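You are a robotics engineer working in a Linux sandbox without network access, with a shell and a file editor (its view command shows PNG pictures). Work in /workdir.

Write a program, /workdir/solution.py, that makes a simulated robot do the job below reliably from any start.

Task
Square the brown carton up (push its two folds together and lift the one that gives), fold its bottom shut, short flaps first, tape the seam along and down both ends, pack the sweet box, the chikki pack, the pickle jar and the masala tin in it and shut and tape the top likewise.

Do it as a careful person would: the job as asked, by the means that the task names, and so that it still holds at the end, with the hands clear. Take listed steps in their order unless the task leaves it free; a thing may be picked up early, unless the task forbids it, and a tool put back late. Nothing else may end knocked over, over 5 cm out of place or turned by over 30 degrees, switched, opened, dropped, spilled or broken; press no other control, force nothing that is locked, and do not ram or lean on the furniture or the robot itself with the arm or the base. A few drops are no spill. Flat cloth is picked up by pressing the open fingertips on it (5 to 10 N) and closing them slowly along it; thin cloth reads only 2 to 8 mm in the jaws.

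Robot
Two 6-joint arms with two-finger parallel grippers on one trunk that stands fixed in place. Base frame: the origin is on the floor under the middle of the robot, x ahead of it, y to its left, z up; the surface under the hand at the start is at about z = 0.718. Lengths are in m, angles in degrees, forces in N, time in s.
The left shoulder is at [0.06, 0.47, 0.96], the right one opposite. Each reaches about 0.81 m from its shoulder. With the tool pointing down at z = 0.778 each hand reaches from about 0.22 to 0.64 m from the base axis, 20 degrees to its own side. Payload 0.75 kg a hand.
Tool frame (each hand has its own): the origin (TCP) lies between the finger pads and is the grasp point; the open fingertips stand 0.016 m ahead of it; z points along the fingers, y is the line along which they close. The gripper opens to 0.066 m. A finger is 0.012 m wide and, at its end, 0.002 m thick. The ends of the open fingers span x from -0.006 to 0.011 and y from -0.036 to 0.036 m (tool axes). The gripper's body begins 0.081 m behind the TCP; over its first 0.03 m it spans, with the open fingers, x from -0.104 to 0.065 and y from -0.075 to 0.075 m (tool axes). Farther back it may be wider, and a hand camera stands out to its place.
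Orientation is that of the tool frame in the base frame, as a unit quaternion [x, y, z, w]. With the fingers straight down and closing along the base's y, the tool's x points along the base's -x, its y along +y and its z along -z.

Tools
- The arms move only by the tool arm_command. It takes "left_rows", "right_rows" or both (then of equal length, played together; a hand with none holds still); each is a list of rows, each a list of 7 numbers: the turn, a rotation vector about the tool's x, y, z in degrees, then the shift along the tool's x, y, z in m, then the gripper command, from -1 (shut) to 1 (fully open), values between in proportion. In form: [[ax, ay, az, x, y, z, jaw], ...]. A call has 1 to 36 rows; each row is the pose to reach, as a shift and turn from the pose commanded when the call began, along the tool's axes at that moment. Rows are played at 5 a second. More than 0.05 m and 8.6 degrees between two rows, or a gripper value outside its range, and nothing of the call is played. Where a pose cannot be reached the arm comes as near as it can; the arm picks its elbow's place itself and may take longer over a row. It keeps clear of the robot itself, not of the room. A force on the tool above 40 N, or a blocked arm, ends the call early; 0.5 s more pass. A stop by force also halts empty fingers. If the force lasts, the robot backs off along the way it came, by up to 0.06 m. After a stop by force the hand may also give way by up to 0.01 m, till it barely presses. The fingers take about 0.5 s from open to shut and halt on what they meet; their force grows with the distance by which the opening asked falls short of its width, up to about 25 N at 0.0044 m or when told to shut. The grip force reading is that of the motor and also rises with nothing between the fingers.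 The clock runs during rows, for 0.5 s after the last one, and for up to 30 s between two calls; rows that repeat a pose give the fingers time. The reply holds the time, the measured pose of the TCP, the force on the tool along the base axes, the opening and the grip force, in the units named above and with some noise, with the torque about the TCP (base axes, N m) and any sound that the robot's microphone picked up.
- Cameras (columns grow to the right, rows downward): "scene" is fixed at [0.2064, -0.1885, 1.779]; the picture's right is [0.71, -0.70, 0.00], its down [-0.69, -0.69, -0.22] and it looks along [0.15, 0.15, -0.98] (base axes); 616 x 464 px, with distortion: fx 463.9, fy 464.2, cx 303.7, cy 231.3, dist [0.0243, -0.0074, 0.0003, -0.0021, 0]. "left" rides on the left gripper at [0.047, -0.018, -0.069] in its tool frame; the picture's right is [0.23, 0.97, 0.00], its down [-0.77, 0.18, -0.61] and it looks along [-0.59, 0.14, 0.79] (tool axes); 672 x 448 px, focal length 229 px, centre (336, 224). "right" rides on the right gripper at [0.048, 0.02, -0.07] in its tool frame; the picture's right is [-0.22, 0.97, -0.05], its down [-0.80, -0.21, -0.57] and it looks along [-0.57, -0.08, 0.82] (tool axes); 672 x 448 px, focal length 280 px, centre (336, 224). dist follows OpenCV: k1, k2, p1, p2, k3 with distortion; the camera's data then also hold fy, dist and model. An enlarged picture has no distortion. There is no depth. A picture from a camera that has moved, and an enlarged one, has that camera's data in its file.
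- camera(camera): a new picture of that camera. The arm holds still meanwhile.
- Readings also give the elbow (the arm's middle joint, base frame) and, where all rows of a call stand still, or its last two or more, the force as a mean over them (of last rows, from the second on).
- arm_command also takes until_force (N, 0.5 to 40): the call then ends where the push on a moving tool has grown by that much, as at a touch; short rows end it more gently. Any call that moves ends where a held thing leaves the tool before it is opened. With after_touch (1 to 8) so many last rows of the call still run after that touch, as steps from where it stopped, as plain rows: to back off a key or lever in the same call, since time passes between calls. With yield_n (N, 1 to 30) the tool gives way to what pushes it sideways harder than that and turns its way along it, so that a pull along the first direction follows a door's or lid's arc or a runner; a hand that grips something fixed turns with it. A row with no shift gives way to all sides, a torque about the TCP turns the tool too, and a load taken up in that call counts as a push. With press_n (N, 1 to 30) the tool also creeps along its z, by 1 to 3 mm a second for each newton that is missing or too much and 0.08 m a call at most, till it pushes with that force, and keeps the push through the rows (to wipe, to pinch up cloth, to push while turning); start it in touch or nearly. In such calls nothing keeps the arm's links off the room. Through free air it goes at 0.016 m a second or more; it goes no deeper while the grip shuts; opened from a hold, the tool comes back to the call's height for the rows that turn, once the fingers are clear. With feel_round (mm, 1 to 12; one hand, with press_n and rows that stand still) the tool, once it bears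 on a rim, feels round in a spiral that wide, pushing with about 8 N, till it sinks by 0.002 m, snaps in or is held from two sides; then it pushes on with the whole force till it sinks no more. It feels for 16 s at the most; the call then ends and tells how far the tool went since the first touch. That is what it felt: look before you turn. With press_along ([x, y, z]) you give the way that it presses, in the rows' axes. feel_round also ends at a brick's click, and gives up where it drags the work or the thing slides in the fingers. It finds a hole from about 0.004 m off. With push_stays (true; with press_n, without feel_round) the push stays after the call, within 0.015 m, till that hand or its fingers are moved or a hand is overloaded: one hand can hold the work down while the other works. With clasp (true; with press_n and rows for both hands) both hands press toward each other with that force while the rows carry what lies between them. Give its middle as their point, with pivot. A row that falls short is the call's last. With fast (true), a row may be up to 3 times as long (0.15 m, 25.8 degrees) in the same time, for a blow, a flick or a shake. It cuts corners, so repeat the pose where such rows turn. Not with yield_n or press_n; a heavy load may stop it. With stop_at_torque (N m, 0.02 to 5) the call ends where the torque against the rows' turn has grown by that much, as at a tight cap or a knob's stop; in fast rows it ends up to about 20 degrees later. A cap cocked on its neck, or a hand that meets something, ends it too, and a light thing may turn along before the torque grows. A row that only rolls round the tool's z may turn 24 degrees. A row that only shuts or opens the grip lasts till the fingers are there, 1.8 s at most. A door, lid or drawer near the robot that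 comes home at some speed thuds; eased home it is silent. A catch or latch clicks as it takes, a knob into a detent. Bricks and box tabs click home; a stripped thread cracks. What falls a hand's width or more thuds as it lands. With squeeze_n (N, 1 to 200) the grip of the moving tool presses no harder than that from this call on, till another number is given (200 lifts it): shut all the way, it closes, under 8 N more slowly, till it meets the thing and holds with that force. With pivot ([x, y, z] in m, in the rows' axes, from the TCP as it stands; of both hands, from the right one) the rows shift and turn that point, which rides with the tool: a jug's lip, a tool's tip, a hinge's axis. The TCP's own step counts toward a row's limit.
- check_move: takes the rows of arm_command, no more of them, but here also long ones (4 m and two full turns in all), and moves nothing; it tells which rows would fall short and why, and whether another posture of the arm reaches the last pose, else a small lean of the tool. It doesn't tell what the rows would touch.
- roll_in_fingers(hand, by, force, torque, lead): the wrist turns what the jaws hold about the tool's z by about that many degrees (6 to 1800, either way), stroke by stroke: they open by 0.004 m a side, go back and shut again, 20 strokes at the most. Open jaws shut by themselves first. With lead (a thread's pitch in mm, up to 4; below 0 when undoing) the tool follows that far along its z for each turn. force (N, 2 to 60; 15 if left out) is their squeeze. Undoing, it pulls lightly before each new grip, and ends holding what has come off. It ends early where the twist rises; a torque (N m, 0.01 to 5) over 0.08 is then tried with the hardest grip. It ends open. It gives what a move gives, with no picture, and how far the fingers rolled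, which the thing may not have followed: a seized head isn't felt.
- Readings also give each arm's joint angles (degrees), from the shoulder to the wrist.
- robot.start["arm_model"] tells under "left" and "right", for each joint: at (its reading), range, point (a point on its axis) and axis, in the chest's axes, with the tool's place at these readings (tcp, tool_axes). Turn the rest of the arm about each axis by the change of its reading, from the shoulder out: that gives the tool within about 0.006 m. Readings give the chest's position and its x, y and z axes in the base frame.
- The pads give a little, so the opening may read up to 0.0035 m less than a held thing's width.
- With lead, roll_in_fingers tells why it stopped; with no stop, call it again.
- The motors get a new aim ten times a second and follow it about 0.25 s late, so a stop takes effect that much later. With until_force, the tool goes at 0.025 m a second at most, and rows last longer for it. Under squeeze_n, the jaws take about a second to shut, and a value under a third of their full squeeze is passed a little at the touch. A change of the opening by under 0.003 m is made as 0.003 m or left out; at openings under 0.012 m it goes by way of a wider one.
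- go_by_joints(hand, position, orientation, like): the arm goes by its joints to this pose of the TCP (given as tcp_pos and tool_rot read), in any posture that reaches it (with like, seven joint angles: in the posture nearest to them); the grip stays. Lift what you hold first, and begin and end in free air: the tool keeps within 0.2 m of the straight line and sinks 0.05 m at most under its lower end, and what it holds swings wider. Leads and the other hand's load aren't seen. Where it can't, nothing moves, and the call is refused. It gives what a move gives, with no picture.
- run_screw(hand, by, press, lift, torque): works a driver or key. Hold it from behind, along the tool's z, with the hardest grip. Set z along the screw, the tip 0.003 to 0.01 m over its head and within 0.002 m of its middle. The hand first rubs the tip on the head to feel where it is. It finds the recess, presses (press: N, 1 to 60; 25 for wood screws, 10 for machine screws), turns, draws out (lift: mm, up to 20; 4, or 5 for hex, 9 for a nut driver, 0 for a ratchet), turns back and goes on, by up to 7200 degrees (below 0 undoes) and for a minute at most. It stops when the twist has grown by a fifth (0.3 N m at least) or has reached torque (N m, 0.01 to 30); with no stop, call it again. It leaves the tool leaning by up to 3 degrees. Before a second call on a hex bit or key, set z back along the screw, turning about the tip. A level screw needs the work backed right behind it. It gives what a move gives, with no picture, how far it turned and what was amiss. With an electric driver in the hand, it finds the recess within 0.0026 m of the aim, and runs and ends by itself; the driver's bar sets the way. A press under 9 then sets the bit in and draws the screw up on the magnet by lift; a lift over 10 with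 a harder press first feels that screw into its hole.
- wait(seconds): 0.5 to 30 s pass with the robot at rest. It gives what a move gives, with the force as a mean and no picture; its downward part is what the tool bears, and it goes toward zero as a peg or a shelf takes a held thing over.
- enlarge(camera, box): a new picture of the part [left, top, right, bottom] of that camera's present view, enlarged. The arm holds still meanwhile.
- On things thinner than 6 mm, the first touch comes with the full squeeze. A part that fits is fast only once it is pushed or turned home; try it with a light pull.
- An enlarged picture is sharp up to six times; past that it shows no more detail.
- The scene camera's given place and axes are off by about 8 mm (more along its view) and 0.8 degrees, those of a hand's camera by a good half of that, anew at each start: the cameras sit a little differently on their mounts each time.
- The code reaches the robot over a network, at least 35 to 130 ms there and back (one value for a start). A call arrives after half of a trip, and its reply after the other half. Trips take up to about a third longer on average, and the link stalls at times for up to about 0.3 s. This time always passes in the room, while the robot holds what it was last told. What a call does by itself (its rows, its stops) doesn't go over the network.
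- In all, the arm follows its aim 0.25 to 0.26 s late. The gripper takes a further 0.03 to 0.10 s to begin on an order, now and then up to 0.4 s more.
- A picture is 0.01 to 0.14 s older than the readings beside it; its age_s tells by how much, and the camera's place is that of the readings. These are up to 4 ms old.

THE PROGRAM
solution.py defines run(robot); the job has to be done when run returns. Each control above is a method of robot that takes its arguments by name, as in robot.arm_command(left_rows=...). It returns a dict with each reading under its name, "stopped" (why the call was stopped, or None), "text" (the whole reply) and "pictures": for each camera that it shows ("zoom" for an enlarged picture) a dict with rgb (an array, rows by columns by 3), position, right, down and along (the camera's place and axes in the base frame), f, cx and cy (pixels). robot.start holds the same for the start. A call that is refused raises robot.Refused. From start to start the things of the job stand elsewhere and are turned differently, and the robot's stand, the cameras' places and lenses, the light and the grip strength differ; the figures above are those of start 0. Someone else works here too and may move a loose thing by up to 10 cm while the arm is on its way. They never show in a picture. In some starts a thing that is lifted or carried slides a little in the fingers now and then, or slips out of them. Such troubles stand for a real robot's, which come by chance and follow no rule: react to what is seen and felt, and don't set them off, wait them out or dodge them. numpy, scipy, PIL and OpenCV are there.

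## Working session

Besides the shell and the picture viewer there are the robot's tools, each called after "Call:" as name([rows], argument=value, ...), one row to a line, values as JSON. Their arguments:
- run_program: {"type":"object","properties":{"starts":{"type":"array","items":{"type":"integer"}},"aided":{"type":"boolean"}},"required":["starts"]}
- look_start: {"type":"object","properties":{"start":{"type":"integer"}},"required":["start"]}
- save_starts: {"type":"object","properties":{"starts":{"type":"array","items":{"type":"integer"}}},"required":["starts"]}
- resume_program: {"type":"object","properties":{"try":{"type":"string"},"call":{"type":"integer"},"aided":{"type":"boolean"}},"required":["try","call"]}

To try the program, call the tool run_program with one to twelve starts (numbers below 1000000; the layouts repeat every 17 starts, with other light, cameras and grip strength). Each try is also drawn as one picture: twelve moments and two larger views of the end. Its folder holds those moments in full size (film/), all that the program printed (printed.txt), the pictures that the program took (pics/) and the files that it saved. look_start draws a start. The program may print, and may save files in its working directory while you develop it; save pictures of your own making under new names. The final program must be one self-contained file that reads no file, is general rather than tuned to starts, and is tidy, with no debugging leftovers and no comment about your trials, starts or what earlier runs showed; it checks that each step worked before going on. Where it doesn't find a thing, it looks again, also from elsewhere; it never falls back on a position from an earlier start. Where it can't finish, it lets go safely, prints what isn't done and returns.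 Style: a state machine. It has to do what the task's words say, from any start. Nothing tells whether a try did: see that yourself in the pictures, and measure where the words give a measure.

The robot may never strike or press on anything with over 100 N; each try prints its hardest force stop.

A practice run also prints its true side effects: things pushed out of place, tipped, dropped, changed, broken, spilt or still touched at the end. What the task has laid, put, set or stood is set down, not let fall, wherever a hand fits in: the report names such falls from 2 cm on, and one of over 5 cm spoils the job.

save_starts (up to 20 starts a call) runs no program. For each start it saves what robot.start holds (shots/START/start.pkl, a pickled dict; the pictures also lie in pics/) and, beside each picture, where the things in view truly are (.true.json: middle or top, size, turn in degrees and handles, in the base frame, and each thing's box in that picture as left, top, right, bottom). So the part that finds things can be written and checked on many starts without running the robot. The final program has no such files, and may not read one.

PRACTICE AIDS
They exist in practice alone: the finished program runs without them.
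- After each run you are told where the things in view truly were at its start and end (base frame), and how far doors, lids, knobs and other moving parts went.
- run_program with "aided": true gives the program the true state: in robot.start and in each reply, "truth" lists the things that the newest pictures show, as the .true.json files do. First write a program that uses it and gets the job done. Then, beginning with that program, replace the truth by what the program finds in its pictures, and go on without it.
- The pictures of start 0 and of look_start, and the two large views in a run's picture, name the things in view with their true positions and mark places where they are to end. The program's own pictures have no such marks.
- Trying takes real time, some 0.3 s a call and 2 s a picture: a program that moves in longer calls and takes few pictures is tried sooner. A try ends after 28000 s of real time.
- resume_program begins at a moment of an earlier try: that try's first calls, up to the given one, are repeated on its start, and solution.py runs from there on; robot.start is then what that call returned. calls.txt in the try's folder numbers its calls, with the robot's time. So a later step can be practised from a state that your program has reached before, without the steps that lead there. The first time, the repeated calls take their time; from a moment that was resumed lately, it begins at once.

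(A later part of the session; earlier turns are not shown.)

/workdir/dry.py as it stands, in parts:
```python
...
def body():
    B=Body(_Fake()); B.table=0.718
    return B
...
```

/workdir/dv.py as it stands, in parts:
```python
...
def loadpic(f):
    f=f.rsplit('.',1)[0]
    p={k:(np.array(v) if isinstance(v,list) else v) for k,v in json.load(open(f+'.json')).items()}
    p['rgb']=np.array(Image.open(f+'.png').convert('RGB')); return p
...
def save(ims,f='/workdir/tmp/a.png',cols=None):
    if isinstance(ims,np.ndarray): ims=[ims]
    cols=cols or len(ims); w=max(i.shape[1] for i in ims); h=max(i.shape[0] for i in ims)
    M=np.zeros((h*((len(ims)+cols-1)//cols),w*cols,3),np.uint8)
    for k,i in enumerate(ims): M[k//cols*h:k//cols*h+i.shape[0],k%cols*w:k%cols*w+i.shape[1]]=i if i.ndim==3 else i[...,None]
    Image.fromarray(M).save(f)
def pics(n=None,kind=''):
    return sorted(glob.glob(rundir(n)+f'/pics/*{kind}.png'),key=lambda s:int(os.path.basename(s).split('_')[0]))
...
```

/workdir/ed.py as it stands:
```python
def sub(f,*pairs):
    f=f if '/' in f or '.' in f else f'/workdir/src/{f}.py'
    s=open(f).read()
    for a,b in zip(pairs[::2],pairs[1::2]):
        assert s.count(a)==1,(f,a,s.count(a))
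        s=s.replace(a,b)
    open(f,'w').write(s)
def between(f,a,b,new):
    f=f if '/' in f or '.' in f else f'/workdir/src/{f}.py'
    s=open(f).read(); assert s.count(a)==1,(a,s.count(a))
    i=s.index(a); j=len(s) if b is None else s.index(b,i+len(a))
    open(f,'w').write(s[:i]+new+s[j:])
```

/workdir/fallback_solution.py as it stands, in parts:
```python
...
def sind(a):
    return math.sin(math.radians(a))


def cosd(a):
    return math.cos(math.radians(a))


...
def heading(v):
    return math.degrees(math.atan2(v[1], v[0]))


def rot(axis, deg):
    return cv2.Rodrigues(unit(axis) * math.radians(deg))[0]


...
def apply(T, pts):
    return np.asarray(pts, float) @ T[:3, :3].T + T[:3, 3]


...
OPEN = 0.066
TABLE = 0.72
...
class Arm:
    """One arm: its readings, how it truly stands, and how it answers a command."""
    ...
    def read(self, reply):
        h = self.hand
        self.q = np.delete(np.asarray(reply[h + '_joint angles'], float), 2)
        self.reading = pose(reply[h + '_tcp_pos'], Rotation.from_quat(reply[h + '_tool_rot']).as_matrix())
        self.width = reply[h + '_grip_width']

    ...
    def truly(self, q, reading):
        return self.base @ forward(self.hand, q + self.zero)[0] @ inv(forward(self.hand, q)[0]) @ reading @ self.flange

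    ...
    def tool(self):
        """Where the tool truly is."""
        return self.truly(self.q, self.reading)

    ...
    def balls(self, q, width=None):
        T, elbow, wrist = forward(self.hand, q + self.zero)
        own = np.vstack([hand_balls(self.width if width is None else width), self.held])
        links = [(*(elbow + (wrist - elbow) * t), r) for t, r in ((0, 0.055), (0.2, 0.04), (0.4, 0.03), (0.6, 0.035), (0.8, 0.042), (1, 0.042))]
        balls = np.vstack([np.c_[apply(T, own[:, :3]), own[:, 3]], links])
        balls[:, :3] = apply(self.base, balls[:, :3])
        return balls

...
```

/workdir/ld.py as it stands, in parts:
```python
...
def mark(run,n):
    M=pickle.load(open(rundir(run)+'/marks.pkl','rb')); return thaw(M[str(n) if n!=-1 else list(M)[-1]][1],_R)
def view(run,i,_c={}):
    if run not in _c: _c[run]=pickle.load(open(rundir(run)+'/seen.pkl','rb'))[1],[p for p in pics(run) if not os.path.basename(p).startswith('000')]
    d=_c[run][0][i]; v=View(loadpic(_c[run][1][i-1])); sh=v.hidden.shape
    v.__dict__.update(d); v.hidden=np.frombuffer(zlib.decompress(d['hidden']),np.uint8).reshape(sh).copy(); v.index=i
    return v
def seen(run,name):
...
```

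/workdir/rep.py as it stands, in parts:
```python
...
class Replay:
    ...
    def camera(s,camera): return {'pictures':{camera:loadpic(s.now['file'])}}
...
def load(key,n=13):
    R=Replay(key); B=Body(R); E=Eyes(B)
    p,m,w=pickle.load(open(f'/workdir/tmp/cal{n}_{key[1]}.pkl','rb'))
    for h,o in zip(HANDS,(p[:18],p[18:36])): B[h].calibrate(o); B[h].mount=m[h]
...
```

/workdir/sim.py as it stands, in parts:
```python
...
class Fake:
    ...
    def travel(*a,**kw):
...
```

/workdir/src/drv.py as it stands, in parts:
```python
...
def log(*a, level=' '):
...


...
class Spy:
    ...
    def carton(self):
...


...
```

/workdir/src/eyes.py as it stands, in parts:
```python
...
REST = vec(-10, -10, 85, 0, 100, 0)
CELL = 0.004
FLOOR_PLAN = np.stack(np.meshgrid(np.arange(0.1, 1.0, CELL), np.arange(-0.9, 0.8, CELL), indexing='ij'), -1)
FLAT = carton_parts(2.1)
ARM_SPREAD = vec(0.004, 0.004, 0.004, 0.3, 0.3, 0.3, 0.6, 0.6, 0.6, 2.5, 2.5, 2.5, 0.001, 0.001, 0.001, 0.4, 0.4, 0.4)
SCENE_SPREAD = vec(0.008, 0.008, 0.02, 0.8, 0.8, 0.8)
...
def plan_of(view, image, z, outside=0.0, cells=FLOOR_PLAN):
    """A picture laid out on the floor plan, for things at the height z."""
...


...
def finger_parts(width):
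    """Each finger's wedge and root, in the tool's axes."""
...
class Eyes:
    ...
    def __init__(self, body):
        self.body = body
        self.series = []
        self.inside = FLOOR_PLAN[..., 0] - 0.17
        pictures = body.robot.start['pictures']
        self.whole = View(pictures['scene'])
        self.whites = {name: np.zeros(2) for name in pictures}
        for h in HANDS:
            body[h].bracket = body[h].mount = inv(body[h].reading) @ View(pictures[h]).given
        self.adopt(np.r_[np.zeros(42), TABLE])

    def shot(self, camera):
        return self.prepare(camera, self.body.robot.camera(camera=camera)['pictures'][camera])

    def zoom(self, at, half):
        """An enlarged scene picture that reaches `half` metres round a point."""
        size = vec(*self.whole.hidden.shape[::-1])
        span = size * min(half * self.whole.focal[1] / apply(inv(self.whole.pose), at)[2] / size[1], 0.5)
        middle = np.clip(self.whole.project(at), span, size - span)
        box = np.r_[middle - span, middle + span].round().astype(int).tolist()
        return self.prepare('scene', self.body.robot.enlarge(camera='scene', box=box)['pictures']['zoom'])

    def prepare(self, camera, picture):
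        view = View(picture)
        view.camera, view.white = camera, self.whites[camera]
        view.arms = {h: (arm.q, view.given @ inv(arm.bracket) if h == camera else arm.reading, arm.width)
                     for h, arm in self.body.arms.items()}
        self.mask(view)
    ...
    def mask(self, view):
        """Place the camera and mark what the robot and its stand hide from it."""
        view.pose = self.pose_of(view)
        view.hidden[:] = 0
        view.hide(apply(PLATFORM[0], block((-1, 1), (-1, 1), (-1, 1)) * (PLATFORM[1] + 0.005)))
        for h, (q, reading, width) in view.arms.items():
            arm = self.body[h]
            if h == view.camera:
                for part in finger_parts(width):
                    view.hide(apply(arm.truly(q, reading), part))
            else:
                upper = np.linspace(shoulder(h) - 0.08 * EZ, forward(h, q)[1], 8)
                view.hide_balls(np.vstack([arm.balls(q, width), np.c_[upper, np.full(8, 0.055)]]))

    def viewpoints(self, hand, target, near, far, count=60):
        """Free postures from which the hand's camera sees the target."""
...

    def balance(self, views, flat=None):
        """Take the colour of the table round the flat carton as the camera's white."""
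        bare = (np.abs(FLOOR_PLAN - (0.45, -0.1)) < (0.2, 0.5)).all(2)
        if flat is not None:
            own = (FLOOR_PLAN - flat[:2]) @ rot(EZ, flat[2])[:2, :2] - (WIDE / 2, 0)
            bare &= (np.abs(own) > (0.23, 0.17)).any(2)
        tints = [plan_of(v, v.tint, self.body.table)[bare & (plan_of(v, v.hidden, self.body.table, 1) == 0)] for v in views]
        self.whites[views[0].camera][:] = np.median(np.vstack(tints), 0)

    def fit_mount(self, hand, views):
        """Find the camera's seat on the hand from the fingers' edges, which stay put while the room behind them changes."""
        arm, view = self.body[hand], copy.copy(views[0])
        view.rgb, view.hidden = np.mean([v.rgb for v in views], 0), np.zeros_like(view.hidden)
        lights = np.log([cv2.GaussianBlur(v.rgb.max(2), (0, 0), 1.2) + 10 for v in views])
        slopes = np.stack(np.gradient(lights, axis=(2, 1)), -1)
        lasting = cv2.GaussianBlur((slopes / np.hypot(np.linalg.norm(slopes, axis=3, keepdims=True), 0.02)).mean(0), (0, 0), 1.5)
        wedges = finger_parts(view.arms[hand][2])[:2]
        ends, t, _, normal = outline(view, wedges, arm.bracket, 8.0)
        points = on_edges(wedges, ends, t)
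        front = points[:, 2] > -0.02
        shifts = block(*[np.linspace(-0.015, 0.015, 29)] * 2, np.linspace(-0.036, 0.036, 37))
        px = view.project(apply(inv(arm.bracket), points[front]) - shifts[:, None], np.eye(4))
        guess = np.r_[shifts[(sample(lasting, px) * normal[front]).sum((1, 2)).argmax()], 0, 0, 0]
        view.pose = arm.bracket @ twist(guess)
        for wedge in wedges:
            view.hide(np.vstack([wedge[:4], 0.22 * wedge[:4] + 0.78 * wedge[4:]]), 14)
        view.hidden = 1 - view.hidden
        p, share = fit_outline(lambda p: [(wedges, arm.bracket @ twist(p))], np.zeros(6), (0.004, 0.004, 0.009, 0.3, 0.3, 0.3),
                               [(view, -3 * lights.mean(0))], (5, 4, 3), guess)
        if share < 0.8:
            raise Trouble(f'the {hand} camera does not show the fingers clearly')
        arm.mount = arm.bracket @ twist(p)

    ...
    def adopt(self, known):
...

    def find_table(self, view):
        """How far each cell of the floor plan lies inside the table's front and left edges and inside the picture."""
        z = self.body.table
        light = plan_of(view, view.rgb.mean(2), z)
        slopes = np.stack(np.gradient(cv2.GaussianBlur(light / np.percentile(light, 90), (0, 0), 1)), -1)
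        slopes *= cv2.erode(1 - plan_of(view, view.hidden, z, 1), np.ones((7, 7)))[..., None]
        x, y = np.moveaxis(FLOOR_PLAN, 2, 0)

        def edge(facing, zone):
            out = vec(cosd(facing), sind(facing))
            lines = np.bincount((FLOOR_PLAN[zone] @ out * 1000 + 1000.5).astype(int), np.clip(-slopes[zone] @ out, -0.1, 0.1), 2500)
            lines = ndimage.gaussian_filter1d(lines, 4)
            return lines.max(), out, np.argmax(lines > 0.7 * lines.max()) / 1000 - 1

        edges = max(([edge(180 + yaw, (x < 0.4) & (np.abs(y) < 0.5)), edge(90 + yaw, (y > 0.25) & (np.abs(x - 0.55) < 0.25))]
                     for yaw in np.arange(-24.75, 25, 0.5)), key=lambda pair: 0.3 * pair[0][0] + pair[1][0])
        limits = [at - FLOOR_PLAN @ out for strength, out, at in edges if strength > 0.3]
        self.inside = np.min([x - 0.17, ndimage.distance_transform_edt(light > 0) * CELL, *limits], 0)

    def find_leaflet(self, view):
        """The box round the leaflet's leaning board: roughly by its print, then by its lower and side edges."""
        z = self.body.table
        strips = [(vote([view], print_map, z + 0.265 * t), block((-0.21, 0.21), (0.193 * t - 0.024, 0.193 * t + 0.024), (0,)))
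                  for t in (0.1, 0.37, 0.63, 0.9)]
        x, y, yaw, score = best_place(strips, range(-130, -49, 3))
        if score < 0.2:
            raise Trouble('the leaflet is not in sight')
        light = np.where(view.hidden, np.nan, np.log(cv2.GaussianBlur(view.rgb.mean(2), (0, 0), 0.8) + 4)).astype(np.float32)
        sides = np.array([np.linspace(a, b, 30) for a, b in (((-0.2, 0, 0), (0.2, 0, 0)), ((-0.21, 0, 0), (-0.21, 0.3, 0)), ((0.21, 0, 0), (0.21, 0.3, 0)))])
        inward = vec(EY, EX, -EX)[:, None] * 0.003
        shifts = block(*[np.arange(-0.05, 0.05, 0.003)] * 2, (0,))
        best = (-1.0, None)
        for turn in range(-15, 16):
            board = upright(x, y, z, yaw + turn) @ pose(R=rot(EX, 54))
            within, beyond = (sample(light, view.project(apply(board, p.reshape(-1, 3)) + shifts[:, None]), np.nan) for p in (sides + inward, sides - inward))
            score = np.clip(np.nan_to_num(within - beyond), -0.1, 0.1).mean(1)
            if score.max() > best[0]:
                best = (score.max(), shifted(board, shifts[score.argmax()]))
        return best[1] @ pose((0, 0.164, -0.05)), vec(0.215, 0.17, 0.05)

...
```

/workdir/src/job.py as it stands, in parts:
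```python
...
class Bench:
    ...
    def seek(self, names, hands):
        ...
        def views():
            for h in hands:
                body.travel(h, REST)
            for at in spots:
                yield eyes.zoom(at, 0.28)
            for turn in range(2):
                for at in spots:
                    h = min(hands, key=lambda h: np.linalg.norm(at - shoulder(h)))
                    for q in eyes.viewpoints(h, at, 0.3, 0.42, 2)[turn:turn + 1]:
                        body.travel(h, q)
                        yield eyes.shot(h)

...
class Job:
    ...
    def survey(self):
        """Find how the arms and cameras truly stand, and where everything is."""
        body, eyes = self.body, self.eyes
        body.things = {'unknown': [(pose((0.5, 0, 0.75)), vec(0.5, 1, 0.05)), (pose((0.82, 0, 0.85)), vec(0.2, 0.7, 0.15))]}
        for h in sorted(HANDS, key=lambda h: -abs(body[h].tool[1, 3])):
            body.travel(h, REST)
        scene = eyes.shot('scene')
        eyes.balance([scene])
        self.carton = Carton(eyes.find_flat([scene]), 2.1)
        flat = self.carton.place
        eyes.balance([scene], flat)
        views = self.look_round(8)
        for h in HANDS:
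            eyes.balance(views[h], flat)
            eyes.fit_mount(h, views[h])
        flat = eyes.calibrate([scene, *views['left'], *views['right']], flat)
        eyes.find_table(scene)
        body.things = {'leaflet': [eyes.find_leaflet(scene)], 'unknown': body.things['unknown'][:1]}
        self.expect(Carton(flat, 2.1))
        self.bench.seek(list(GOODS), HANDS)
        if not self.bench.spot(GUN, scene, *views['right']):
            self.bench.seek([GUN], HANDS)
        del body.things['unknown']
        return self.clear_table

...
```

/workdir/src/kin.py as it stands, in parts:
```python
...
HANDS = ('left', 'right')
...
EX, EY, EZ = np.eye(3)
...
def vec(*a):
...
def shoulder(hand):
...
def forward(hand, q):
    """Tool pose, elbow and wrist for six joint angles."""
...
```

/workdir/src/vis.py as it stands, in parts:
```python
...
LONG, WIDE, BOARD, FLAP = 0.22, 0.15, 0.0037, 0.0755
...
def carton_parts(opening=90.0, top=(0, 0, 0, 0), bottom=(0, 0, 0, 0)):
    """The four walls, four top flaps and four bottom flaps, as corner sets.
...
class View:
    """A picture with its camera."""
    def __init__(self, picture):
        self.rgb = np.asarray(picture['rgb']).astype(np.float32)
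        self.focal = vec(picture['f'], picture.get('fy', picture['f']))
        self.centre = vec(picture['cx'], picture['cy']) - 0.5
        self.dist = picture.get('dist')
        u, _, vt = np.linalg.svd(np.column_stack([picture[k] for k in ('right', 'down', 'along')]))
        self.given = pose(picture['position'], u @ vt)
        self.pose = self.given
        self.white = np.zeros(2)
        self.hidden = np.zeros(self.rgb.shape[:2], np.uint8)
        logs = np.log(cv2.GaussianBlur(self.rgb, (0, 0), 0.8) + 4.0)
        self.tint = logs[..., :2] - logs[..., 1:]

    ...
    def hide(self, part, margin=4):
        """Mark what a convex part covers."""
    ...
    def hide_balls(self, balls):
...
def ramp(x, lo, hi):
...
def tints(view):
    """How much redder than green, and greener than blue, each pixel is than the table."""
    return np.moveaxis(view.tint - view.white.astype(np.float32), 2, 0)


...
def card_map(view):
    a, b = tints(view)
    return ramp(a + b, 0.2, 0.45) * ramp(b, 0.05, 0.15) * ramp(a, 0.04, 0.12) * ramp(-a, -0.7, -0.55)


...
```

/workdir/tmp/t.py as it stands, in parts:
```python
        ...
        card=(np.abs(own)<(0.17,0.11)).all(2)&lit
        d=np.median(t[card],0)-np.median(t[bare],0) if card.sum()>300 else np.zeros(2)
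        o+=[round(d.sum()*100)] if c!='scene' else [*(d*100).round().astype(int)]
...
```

View /workdir/tmp/a.png

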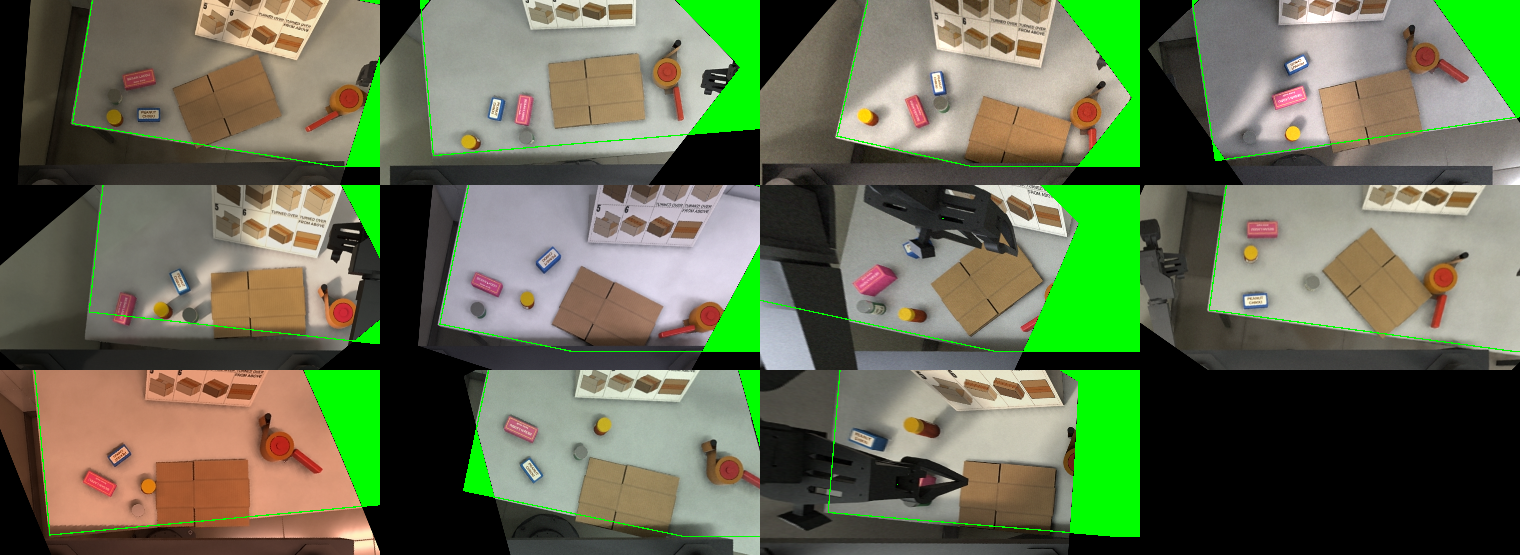

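```bash
cd /workdir && export OMP_NUM_THREADS=1 OPENBLAS_NUM_THREADS=1 && sed -i 's/np.median/np.nanmedian/g' tmp/t.py && rm tmp/a.png; python3 tmp/t.py 2>&1 | tail -22
```

```text
257 (0.06 -0.72 1.34) f507 w616 c24+36,59,49 | 245 (0.08 -0.78 1.37) f518 w616 c19+25,48,53 | 222 (0.26 -0.77 1.46) f495 w616 c19+29,51,52
224 (-0.14 -0.01 1.47) f292 w616 c19+38,49,51 | 236 (-0.01 0.37 1.62) f519 w616 c18+27,53,43 | 209 (0.28 -0.10 1.72) f416 w616 c18+27,47,43
226 (0.23 -0.03 1.72) f414 w616 c26+25,48,48 | 243 (0.28 0.04 1.72) f381 w616 c17+24,44,42 | 204 (0.32 0.29 1.73) f481 w616 c18+24,48,37
208 (0.08 0.13 1.73) f425 w616 c20+25,47,41 | 218 (0.16 0.04 1.73) f474 w616 c17+32,54,46 | 239 (0.04 -0.02 1.73) f532 w616 c17+28,48,46
242 (0.06 -0.10 1.73) f517 w616 c22+38,49,47 | 260 (0.28 -0.06 1.73) f402 w616 c20+27,49,50 | 235 (0.25 0.11 1.74) f466 w616 c21+26,44,49
206 (0.31 -0.34 1.75) f463 w616 c22+28,52,56 | 229 (0.32 0.26 1.75) f424 w616 c22+24,54,47 | 256 (0.15 0.08 1.75) f392 w616 c24+27,43,47
211 (0.02 0.05 1.76) f614 w616 c24+31,54,51 | 227 (0.07 -0.16 1.76) f479 w616 c23+25,51,55 | 240 (0.09 0.20 1.76) f378 w616 c24+25,41,48
205 (0.14 -0.07 1.77) f531 w616 c19+42,63,64 | 212 (0.24 0.17 1.77) f518 w616 c30+37,78,79 | 215 (0.25 -0.03 1.77) f517 w616 c16+28,0,46
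228 (0.05 -0.10 1.77) f519 w616 c21+31,56,62 | 237 (0.23 0.08 1.77) f380 w616 c24+31,60,57 | 251 (0.19 0.09 1.77) f500 w616 c24+25,58,56
252 (0.29 0.00 1.77) f439 w616 c23+29,51,46 | 207 (0.09 -0.23 1.78) f462 w616 c25+35,55,49 | 216 (0.19 -0.30 1.78) f460 w616 c20+31,45,44
220 (0.28 0.06 1.78) f408 w616 c19+29,47,46 | 221 (0.20 -0.12 1.78) f464 w616 c19+27,48,50 | 223 (0.09 0.06 1.78) f506 w616 c20+23,45,47
232 (0.28 0.06 1.78) f431 w616 c22+28,55,62 | 244 (0.15 -0.14 1.78) f498 w616 c20+34,55,57 | 217 (0.29 -0.02 1.79) f489 w616 c19+21,43,52
238 (0.28 0.09 1.79) f341 w616 c22+26,47,48 | 263 (0.31 0.14 1.79) f397 w616 c21+29,58,55 | 241 (0.17 -0.12 1.80) f444 w616 c20+27,47,54
246 (0.29 0.06 1.80) f398 w616 c24+34,50,56 | 258 (0.16 -0.05 1.80) f496 w616 c20+20,45,47 | 250 (0.24 0.05 1.81) f442 w616 c22+28,48,54
233 (0.28 0.02 1.82) f438 w616 c17+32,48,45 | 214 (0.25 -0.02 1.88) f401 w616 c20+22,43,45 | 231 (0.13 0.25 1.94) f456 w616 c19+34,0,50
254 (-0.10 -0.18 2.04) f617 w616 c22+34,56,56 | 210 (-0.05 -0.43 2.05) f630 w616 c24+30,47,49 | 259 (-0.03 -0.25 2.05) f630 w616 c22+31,55,54
261 (-0.11 0.10 2.05) f636 w616 c22+30,51,50 | 249 (-0.02 0.05 2.06) f642 w616 c16+26,43,44 | 234 (0.13 0.38 2.07) f554 w616 c20+29,45,49
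255 (-0.07 -0.19 2.07) f617 w616 c24+29,45,43 | 225 (-0.02 -0.05 2.08) f636 w616 c17+38,67,54 | 262 (-0.03 0.11 2.11) f617 w616 c21+27,46,42
213 (-0.01 -0.10 2.12) f630 w616 c17+26,41,49 | 219 (0.02 -0.21 2.12) f649 w616 c18+20,42,46 | 247 (0.05 0.20 2.12) f617 w616 c19+23,44,46
230 (0.09 -0.17 2.15) f636 w616 c19+36,47,43 | 253 (-0.40 0.63 2.21) f617 w616 c23+24,49,47 | 248 (-0.04 0.01 2.27) f557 w616 c21+27,0,49
```

View /workdir/tmp/a.png

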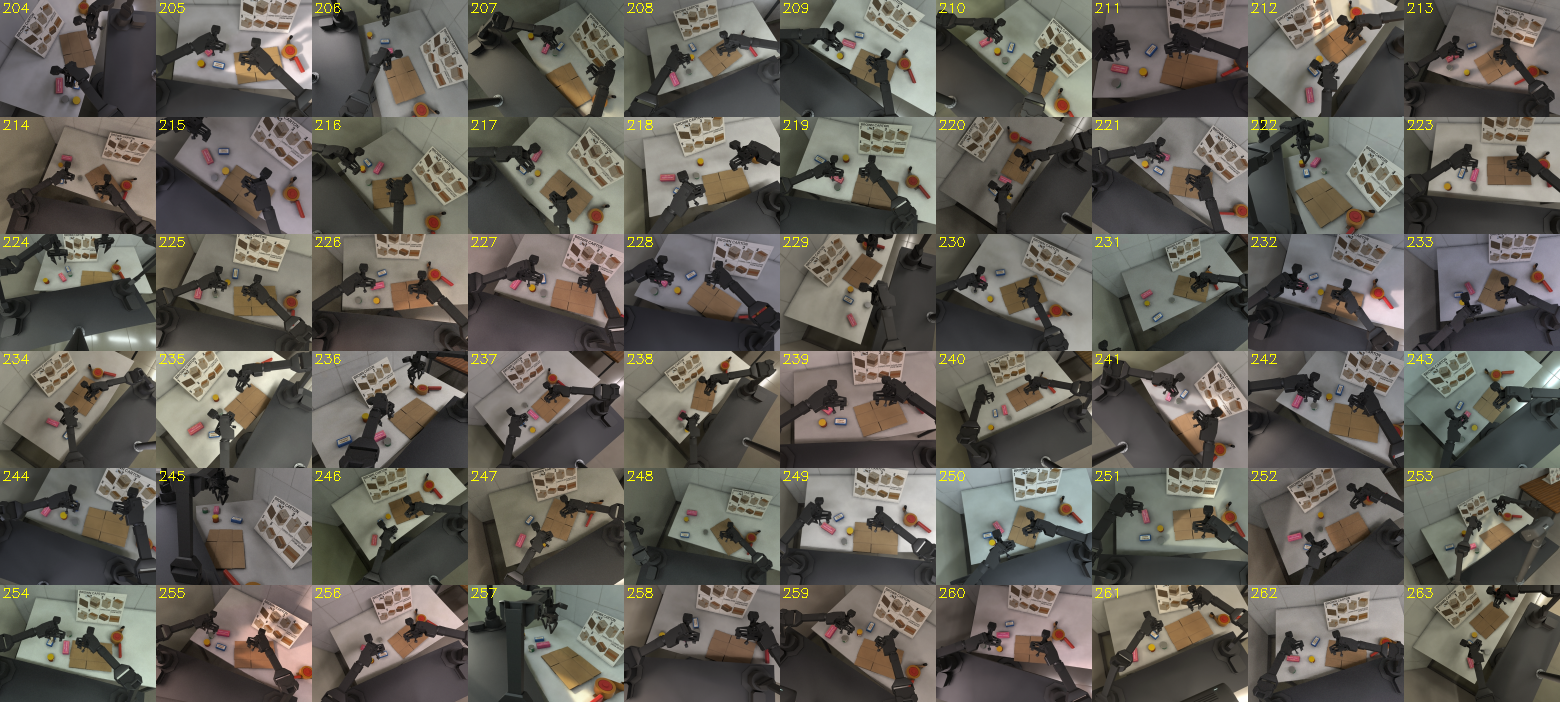

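```bash
cd /workdir && export OMP_NUM_THREADS=1 OPENBLAS_NUM_THREADS=1 && cat rep.py; grep -n 'JOINT_' src/kin.py | head -3; grep -n 'REST' src/*.py sim.py gsim.py | cut -c1-140; cat > tmp/t.py <<'E'
exec(open('ld.py').read())
area=(np.abs(FLOOR_PLAN-(0.48,-0.05))<(0.26,0.58)).all(2)
C=[vec(s,*r) for r in ((-10,85,0,100,0),(-38,125,0,58,0)) for s in (-10,20,50,85)]
P=[(s,pickle.load(open(f'shots/{s}/start.pkl','rb'))['pictures']['scene']) for s in range(204,264)]+[(s,loadpic(pics((70,s),'scene')[0])) for s in (111,117)]
for s,p in P:
    v=View(p); o=[]
    for h in HANDS:
        arm=Arm(h); r=[]
        for q in C:
            v.hidden[:]=0
            upper=np.linspace(shoulder(h)-0.08*EZ,forward(h,q)[1],8)
            v.hide_balls(np.vstack([arm.balls(q,OPEN),np.c_[upper,np.full(8,0.055)]]))
            r.append(round(100*plan_of(v,v.hidden,TABLE)[area].mean()))
        o.append(r)
    if max(o[0][0],o[1][0])>3: print(s,np.round(p['position'],2),*o)
E
python3 tmp/t.py
```

```text
"""offline replay of recorded runs through the production code"""
from dv import *
import time
for _p in ('arms','eyes'): exec(open(f'/workdir/src/{_p}.py').read())
SET=[(64,0),(64,1),(64,36),(64,3),(64,4),(64,5),(64,6),(63,7),(64,25),(64,9),(64,10),(64,11),(64,12),(63,13),(65,14),(65,15),(65,16)]
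class Replay:
    def __init__(s,key):
        s.dir=rundir(key); s.calls=calls(key); P=pics(key); s.shots=[]
        s.start=pickle.load(open(f'/workdir/shots/{key[1]}/start.pkl','rb'))
        P=[f for f in P if not os.path.basename(f).startswith('000')]
        tags={}
        for l in open(s.dir+'/log.txt'):
            if l[0]=='[' and l[1:l.index(']')].isdigit(): tags.setdefault(int(l[1:l.index(']')]),l[l.index(']')+2:].strip())
        last=s.start; tr=alltruth(key[1])
        for i,(n,kw,r) in enumerate(s.calls):
            tr={**tr,**{t['name']:t for t in r.get('truth',[])}}
            if 'left_tcp_pos' in r: last=r
            if n in ('camera','enlarge'):
                s.shots.append(dict(cam=kw['camera'] if n=='camera' else 'zoom',file=P[len(s.shots)],reply=last,tag=tags.get(i+1,''),truth=tr,call=i+1))
        s.truth=tr
    def camera(s,camera): return {'pictures':{camera:loadpic(s.now['file'])}}
    def enlarge(s,camera,box): return {'pictures':{'zoom':loadpic(s.now['file'])}}
    def view(s,E,shot):
        s.now=shot; E.body.take(shot['reply'])
        for a in E.body.arms.values(): a.goal=a.q
        return E.zoom(vec(0.4,0,0.72),0.2) if shot['cam']=='zoom' else E.shot(shot['cam'])
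    def tagged(s,t): return [x for x in s.shots if x['tag'].startswith(t)]
def load(key,n=13):
    R=Replay(key); B=Body(R); E=Eyes(B)
    p,m,w=pickle.load(open(f'/workdir/tmp/cal{n}_{key[1]}.pkl','rb'))
    for h,o in zip(HANDS,(p[:18],p[18:36])): B[h].calibrate(o); B[h].mount=m[h]
    E.whites=w; E.fix=E.whole.given@twist(p[36:42])@inv(E.whole.given); B.table=p[45]
    F=lambda c:pose((c[0],c[1],c[3]),rot(EZ,c[2]))
    R.gauge=F(p[42:])@inv(F(trueflat(R.truth)))
    return R,B,E,p
def crop(v,parts,at,half=40,k=5,edges=None):
    c=v.project(at).round().astype(int); M=np.array([[k,0,-(c[0]-half)*k],[0,k,-(c[1]-half)*k]],float)
    im=np.clip(cv2.warpAffine(v.rgb,M,(2*half*k,)*2,flags=cv2.INTER_CUBIC),0,255).astype(np.uint8)
    for p in outline(v,parts,v.pose,1.5)[2]: cv2.circle(im,((p-c+half)*k).round().astype(int),1,(0,255,0),-1)
    if edges is not None:
        for p in edges[2]: cv2.circle(im,((p-c+half)*k).round().astype(int),2,(255,0,255),-1)
    return im
def tframe(R,n,tr=None):
    t=(tr or R.truth)[n]; F=R.gauge@pose((*t['centre'][:2],t['foot_top_z'][0]),rot(EZ,t['yaw']))
    return F@pose((0.0365,0.0087,0)) if 'gun' in n else F
def visible(v,X,m=31): return sample(cv2.dilate(v.hidden,np.ones((m,m)),borderValue=1),v.project(X)[None,None],1)[0,0]==0 and apply(inv(v.pose),X)[2]>0
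109:JOINT_LO = vec(-175, -104, 2, -175, -105, -175)
110:JOINT_HI = vec(175, 70, 178, 175, 126, 175)
147:    return min((q - JOINT_LO).min(), (JOINT_HI - q).min())
src/eyes.py:5:REST = vec(-10, -10, 85, 0, 100, 0)
src/job.py:77:                body.travel(h, REST)
src/job.py:394:            choice, tour = self.eyes.viewpoints(h, apply(self.frame, (WIDE / 2, 0, 0)), 0.26, 0.45, 80), [REST]
src/job.py:401:            body.travel(h, REST)
src/job.py:411:            body.travel(h, REST)
src/job.py:912:            self.body.travel(h, REST)
sim.py:23:        B[h].calibrate(rng.normal(0,1,18)*ARM_SPREAD*(k>0)); B[h].goal=B[h].q=REST; B[h].sure=True; B[h].reading=forward(h,REST)[0
gsim.py:10:        B[h].calibrate(rng.normal(0,1,18)*ARM_SPREAD); B[h].goal=B[h].q=REST; B[h].sure=True; B[h].reading=forward(h,REST)[0]
210 [-0.05 -0.43  2.05] [0, 0, 0, 1, 0, 0, 0, 0] [11, 14, 15, 4, 9, 10, 9, 1]
222 [ 0.26 -0.77  1.46] [0, 0, 0, 0, 0, 0, 0, 0] [42, 18, 1, 0, 27, 21, 4, 0]
253 [-0.4   0.63  2.21] [12, 14, 19, 22, 10, 11, 13, 14] [0, 0, 2, 6, 0, 0, 2, 3]
257 [ 0.06 -0.72  1.34] [0, 0, 0, 0, 0, 0, 0, 0] [9, 9, 8, 7, 27, 15, 9, 19]
111 [ 0.19 -0.77  1.46] [0, 0, 0, 0, 0, 0, 0, 0] [34, 13, 2, 0, 38, 30, 8, 0]
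117 [ 0.34 -0.85  1.39] [0, 0, 0, 0, 0, 0, 0, 0] [22, 3, 0, 0, 16, 6, 0, 0]
```

```bash
cd /workdir && export OMP_NUM_THREADS=1 OPENBLAS_NUM_THREADS=1 && cp -r src old/src_070 && cat > tmp/e.py <<'E'
exec(open('ed.py').read())
sub('eyes','''        self.whites = {name: np.zeros(2) for name in pictures}
''','''        self.whites = {name: vec(0, 0, 1) for name in pictures}
''','''        self.adopt(np.r_[np.zeros(42), TABLE])

''','''        self.adopt(np.r_[np.zeros(42), TABLE])
        self.rests = {h: min((np.r_[swing, REST[1:]] for swing in (-10, 20, 50, 85)), key=lambda q: self.hides(h, q) + q[0] / 2000) for h in HANDS}

    def hides(self, hand, q):
        """The share of the work area that the arm in this posture hides from the scene camera."""
        self.whole.hidden[:] = 0
        self.whole.hide_balls(self.arm_balls(hand, q, OPEN))
        return plan_of(self.whole, self.whole.hidden, TABLE)[WORK_AREA].mean()

    def arm_balls(self, hand, q, width):
        upper = np.linspace(shoulder(hand) - 0.08 * EZ, forward(hand, q)[1], 8)
        return np.vstack([self.body[hand].balls(q, width), np.c_[upper, np.full(8, 0.055)]])

    def park(self, *hands):
        for h in hands:
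            self.body.travel(h, self.rests[h])

''','''                upper = np.linspace(shoulder(h) - 0.08 * EZ, forward(h, q)[1], 8)
                view.hide_balls(np.vstack([arm.balls(q, width), np.c_[upper, np.full(8, 0.055)]]))
''','''                view.hide_balls(self.arm_balls(h, q, width))
''','''            arm = self.body[h]
            if h == view.camera:
                for part in finger_parts(width):
                    view.hide(apply(arm.truly(q, reading), part))''','''            if h == view.camera:
                for part in finger_parts(width):
                    view.hide(apply(self.body[h].truly(q, reading), part))''',
'FLAT = carton_parts(2.1)\n','WORK_AREA = (np.abs(FLOOR_PLAN - (0.46, -0.08)) < (0.22, 0.52)).all(2)\nFLAT = carton_parts(2.1)\n')
between('eyes','    def balance(','    def fit_mount','''    def balance(self, views, flat=None):
        """Take the colour of the table round the flat carton as the camera's white, and note how brown the card looks to it."""
        bare, z = WORK_AREA, self.body.table
        if flat is not None:
            bare = bare & (np.abs((FLOOR_PLAN - flat[:2]) @ rot(EZ, flat[2])[:2, :2] - (WIDE / 2, 0)) > (0.23, 0.17)).any(2)
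        table, whole = (np.vstack([plan_of(v, v.tint, z)[area & (plan_of(v, v.hidden, z, 1) == 0)] for v in views]) for area in (bare, WORK_AREA))
        white = np.median(table, 0)
        self.whites[views[0].camera][:] = *white, np.clip(np.percentile((whole - white).sum(1), 86), 0.34, 0.55)

''')
sub('vis','self.white = np.zeros(2)','self.white = vec(0, 0, 1)','view.tint - view.white.astype','view.tint - view.white[:2].astype',
'ramp(a + b, 0.2, 0.45) * ramp(b, 0.05, 0.15)','ramp((a + b) / view.white[2], 0.4, 0.88) * ramp(b, 0.05, 0.15)')
sub('job','''            for h in hands:
                body.travel(h, REST)
''','''            eyes.park(*hands)
''','''            body.travel(h, REST)
        return views''','''            self.eyes.park(h)
        return views''','''        for h in sorted(HANDS, key=lambda h: -abs(body[h].tool[1, 3])):
            body.travel(h, REST)
''','''        eyes.park(*sorted(HANDS, key=lambda h: -abs(body[h].tool[1, 3])))
''','''        for h in HANDS:
            self.body.travel(h, REST)
''','''        self.eyes.park(*HANDS)
''')
sub('ld.py',"v.index=i\n","v.index=i; v.white=np.r_[v.white,0.5][:3]\n")
E
python3 tmp/e.py; cat > tmp/sv.py <<'E'
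exec(open('ld.py').read())
def surveys(runs=((69,(103,106)),(70,(102,104,105,107,108,109,111,112,113,116,117)))):
    for r,ss in runs:
        for s in ss:
            run=(r,s); J=mark(run,1)[0]; V=[view(run,i) for i in range(1,18)]
            J.eyes.whites={k:np.r_[w,0.5][:3] for k,w in J.eyes.whites.items()}
            for v in V: J.eyes.mask(v); v.white=J.eyes.whites[v.camera]
            yield s,J,V
E
cat > tmp/t.py <<'E'
exec(open('tmp/sv.py').read())
ims=[];D={}
for s,J,V in surveys():
    E=J.eyes; E.balance(V[:1]); w0=E.whites['scene'][2]
    for g in (V[:1],V[1:9],V[9:]): E.balance(g,J.carton.place)
    z=J.body.table; f=J.carton.place; card=(np.abs((FLOOR_PLAN-f[:2])@rot(EZ,f[2])[:2,:2]-(WIDE/2,0))<(0.17,0.11)).all(2)
    tr=[np.median(np.hstack([plan_of(v,sum(tints(v)),z)[card&(plan_of(v,v.hidden,z,1)==0)] for v in g])) for g in (V[:1],V[1:9],V[9:])]
    print(s,round(w0,2),np.round([E.whites[k][2] for k in ('scene','left','right')],2),np.round(tr,2))
    slopes,count=0,0
    for v in V:
        light=plan_of(v,np.log(cv2.GaussianBlur(v.rgb.mean(2),(0,0),1)+10),z)
        op=cv2.erode(1-plan_of(v,v.hidden,z,1),np.ones((9,9)))[...,None]*(3 if v.camera=='scene' else 1)
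        sl=np.stack(np.gradient(cv2.GaussianBlur(light,(0,0),1)),-1)
        slopes=slopes+op*sl/np.hypot(np.linalg.norm(sl,axis=2,keepdims=True),0.03); count=count+op
    L=slopes/(count+2); D[s]=(L,count)
    im=np.clip(np.dstack([128+127*L,count*12]),0,255).astype(np.uint8)
    ims.append(im[::-1,::-1][40:,20:400])
pickle.dump(D,open('tmp/last.pkl','wb'))
print(forward('right',vec(85,-10,85,0,100,0))[0][:3,3])
save(ims,cols=4)
E
python3 tmp/t.py
```

```text
103 0.55 [0.55 0.55 0.55] [0.56 0.56 0.58]
106 0.44 [0.46 0.51 0.51] [0.46 0.46 0.47]
102 0.46 [0.48 0.53 0.5 ] [0.48 0.51 0.47]
104 0.46 [0.47 0.46 0.55] [0.47 0.44 0.55]
105 0.55 [0.55 0.48 0.55] [0.62 0.48 0.63]
107 0.44 [0.46 0.47 0.53] [0.46 0.45 0.51]
108 0.55 [0.55 0.55 0.55] [0.72 0.68 0.63]
109 0.5 [0.51 0.52 0.44] [0.51 0.51 0.44]
111 0.55 [0.55 0.51 0.55] [0.59 0.5  0.55]
112 0.52 [0.53 0.51 0.55] [0.53 0.5  0.55]
113 0.55 [0.55 0.52 0.51] [0.56 0.5  0.5 ]
116 0.47 [0.47 0.55 0.49] [0.48 0.59 0.48]
117 0.51 [0.52 0.55 0.55] [0.5  0.51 0.51]
[ 0.087 -0.157  1.144]
```

View /workdir/tmp/a.png

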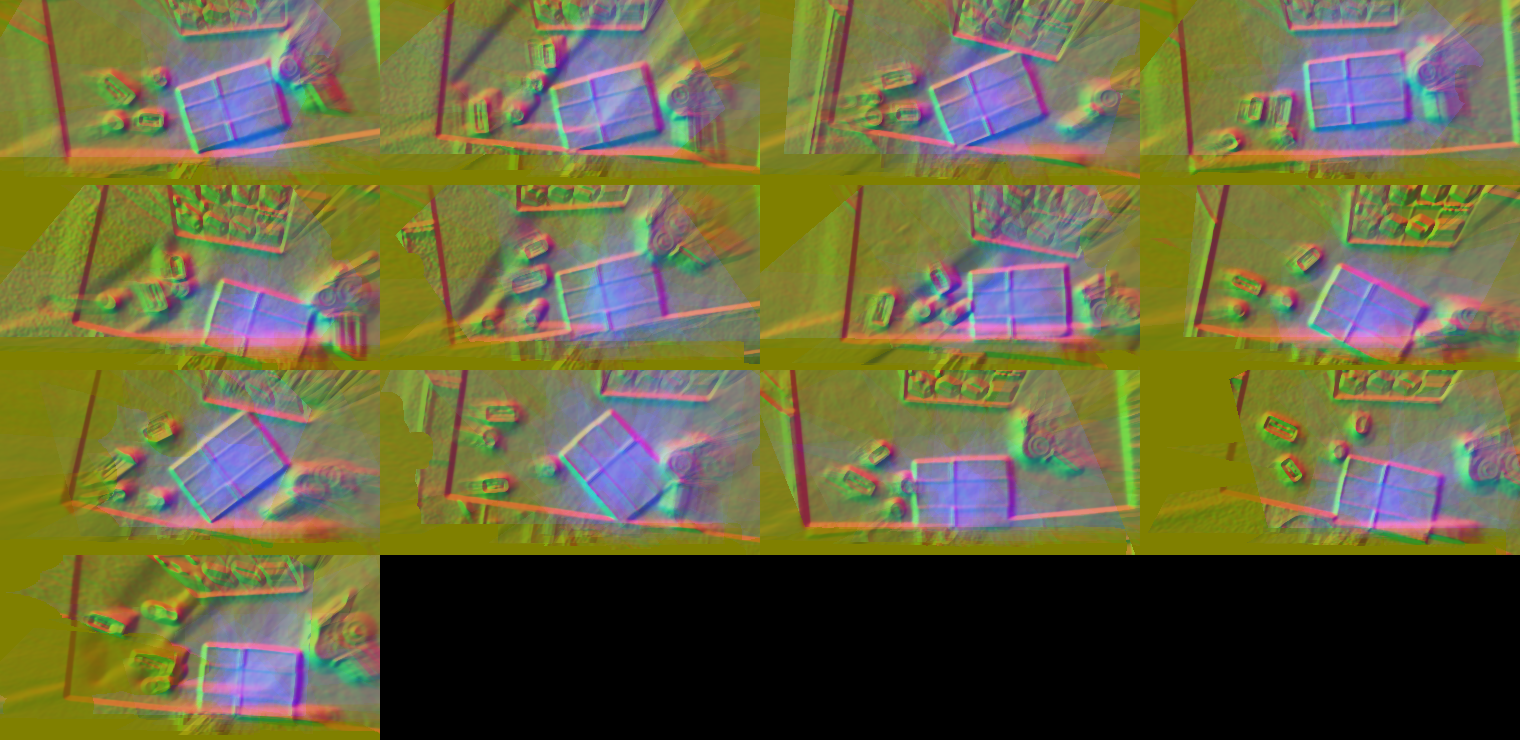

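```bash
cd /workdir && export OMP_NUM_THREADS=1 OPENBLAS_NUM_THREADS=1 && cat > tmp/e.py <<'E'
exec(open('ed.py').read())
between('eyes','    def find_table(','    def find_leaflet','''    def find_table(self, views):
        """How far each cell of the floor plan lies inside the table's front and left edges, which all views show in the same place."""
        z, slopes, count = self.body.table, 0.0, 0.0
        for view in views:
            light = plan_of(view, np.log(cv2.GaussianBlur(view.rgb.mean(2), (0, 0), 1) + 10), z)
            slope = np.stack(np.gradient(cv2.GaussianBlur(light, (0, 0), 1)), -1)
            seen = cv2.erode(1 - plan_of(view, view.hidden, z, 1), np.ones((9, 9)))[..., None]
            slopes, count = slopes + seen * slope / np.hypot(np.linalg.norm(slope, axis=2, keepdims=True), 0.04), count + seen
        slopes /= count + 1
        x, y = np.moveaxis(FLOOR_PLAN, 2, 0)

        def edge(facing, zone):
            out = vec(cosd(facing), sind(facing))
            lines = np.bincount((FLOOR_PLAN[zone] @ out * 1000 + 1000.5).astype(int), -slopes[zone] @ out, 2500)
            lines = ndimage.gaussian_filter1d(lines, 4) - ndimage.gaussian_filter1d(lines, 20)
            return lines.max(), out, np.argmax(lines > 0.8 * lines.max()) / 1000 - 1

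        edges = max(([edge(180 + yaw, (x < 0.4) & (np.abs(y + 0.1) < 0.6)), edge(90 + yaw, (y > 0.25) & (np.abs(x - 0.55) < 0.25))]
                     for yaw in np.arange(-24.75, 25, 0.5)), key=lambda pair: 0.3 * pair[0][0] + pair[1][0])
        limits = [at - FLOOR_PLAN @ out for strength, out, at in edges if strength > 2]
        in_scene = ndimage.distance_transform_edt(plan_of(views[0], np.ones_like(views[0].hidden), z)) * CELL
        self.inside = np.min([x - 0.17, in_scene, *limits], 0)
        return edges

''')
sub('job','''        eyes.find_table(scene)
        body.things = {'leaflet': [eyes.find_leaflet(scene)], 'unknown': body.things['unknown'][:1]}
''','''        body.things = {'leaflet': [eyes.find_leaflet(scene)], 'unknown': body.things['unknown'][:1]}
        for q in eyes.viewpoints('left', vec(0.45, 0.42, body.table), 0.3, 0.42, 2)[:2]:
            body.travel('left', q)
            views['left'].append(eyes.shot('left'))
        eyes.find_table([scene, *views['left'], *views['right']])
''')
E
python3 tmp/e.py; cat > tmp/t.py <<'E'
exec(open('tmp/sv.py').read())
ims=[]
for s,J,V in surveys():
    e=J.eyes.find_table(V); print(s,[(round(a,1),round(heading(np.r_[o,0]),1),round(c,3)) for a,o,c in e])
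    pl=plan_of(V[0],V[0].rgb,J.body.table); im=np.clip(pl*230/np.percentile(pl,99),0,255).astype(np.uint8)
    im[np.abs(J.eyes.inside-0.0026)<0.0025]=(0,255,0)
    ims.append(im[::-1,::-1][70:,40:300])
save(ims,cols=5)
E
python3 tmp/t.py | sed 's/np.float64//g'
```

```text
103 [((19.3), -172.3, (-0.202)), ((6.9), 97.8, (0.419))]
106 [((23.1), 175.8, (-0.251)), ((8.8), 85.8, (0.502))]
102 [((15.9), 171.8, (-0.272)), ((6.9), 81.8, (0.474))]
104 [((23.7), -176.8, (-0.217)), ((7.1), 93.2, (0.507))]
105 [((8.2), 168.8, (-0.208)), ((6.9), 78.8, (0.456))]
107 [((22.9), -171.8, (-0.251)), ((9.7), 98.3, (0.39))]
108 [((5.9), 173.8, (-0.278)), ((9.3), 83.8, (0.402))]
109 [((7.3), 167.2, (-0.166)), ((10.9), 77.2, (0.541))]
111 [((9.7), 166.3, (-0.2)), ((9.6), 76.2, (0.507))]
112 [((23.3), 172.2, (-0.275)), ((8.9), 82.2, (0.487))]
113 [((19.8), -175.8, (-0.231)), ((9.7), 94.2, (0.517))]
116 [((16.3), 166.8, (-0.261)), ((3.1), 76.8, (0.467))]
117 [((19.3), 175.8, (-0.231)), ((6.8), 85.8, (0.464))]
```

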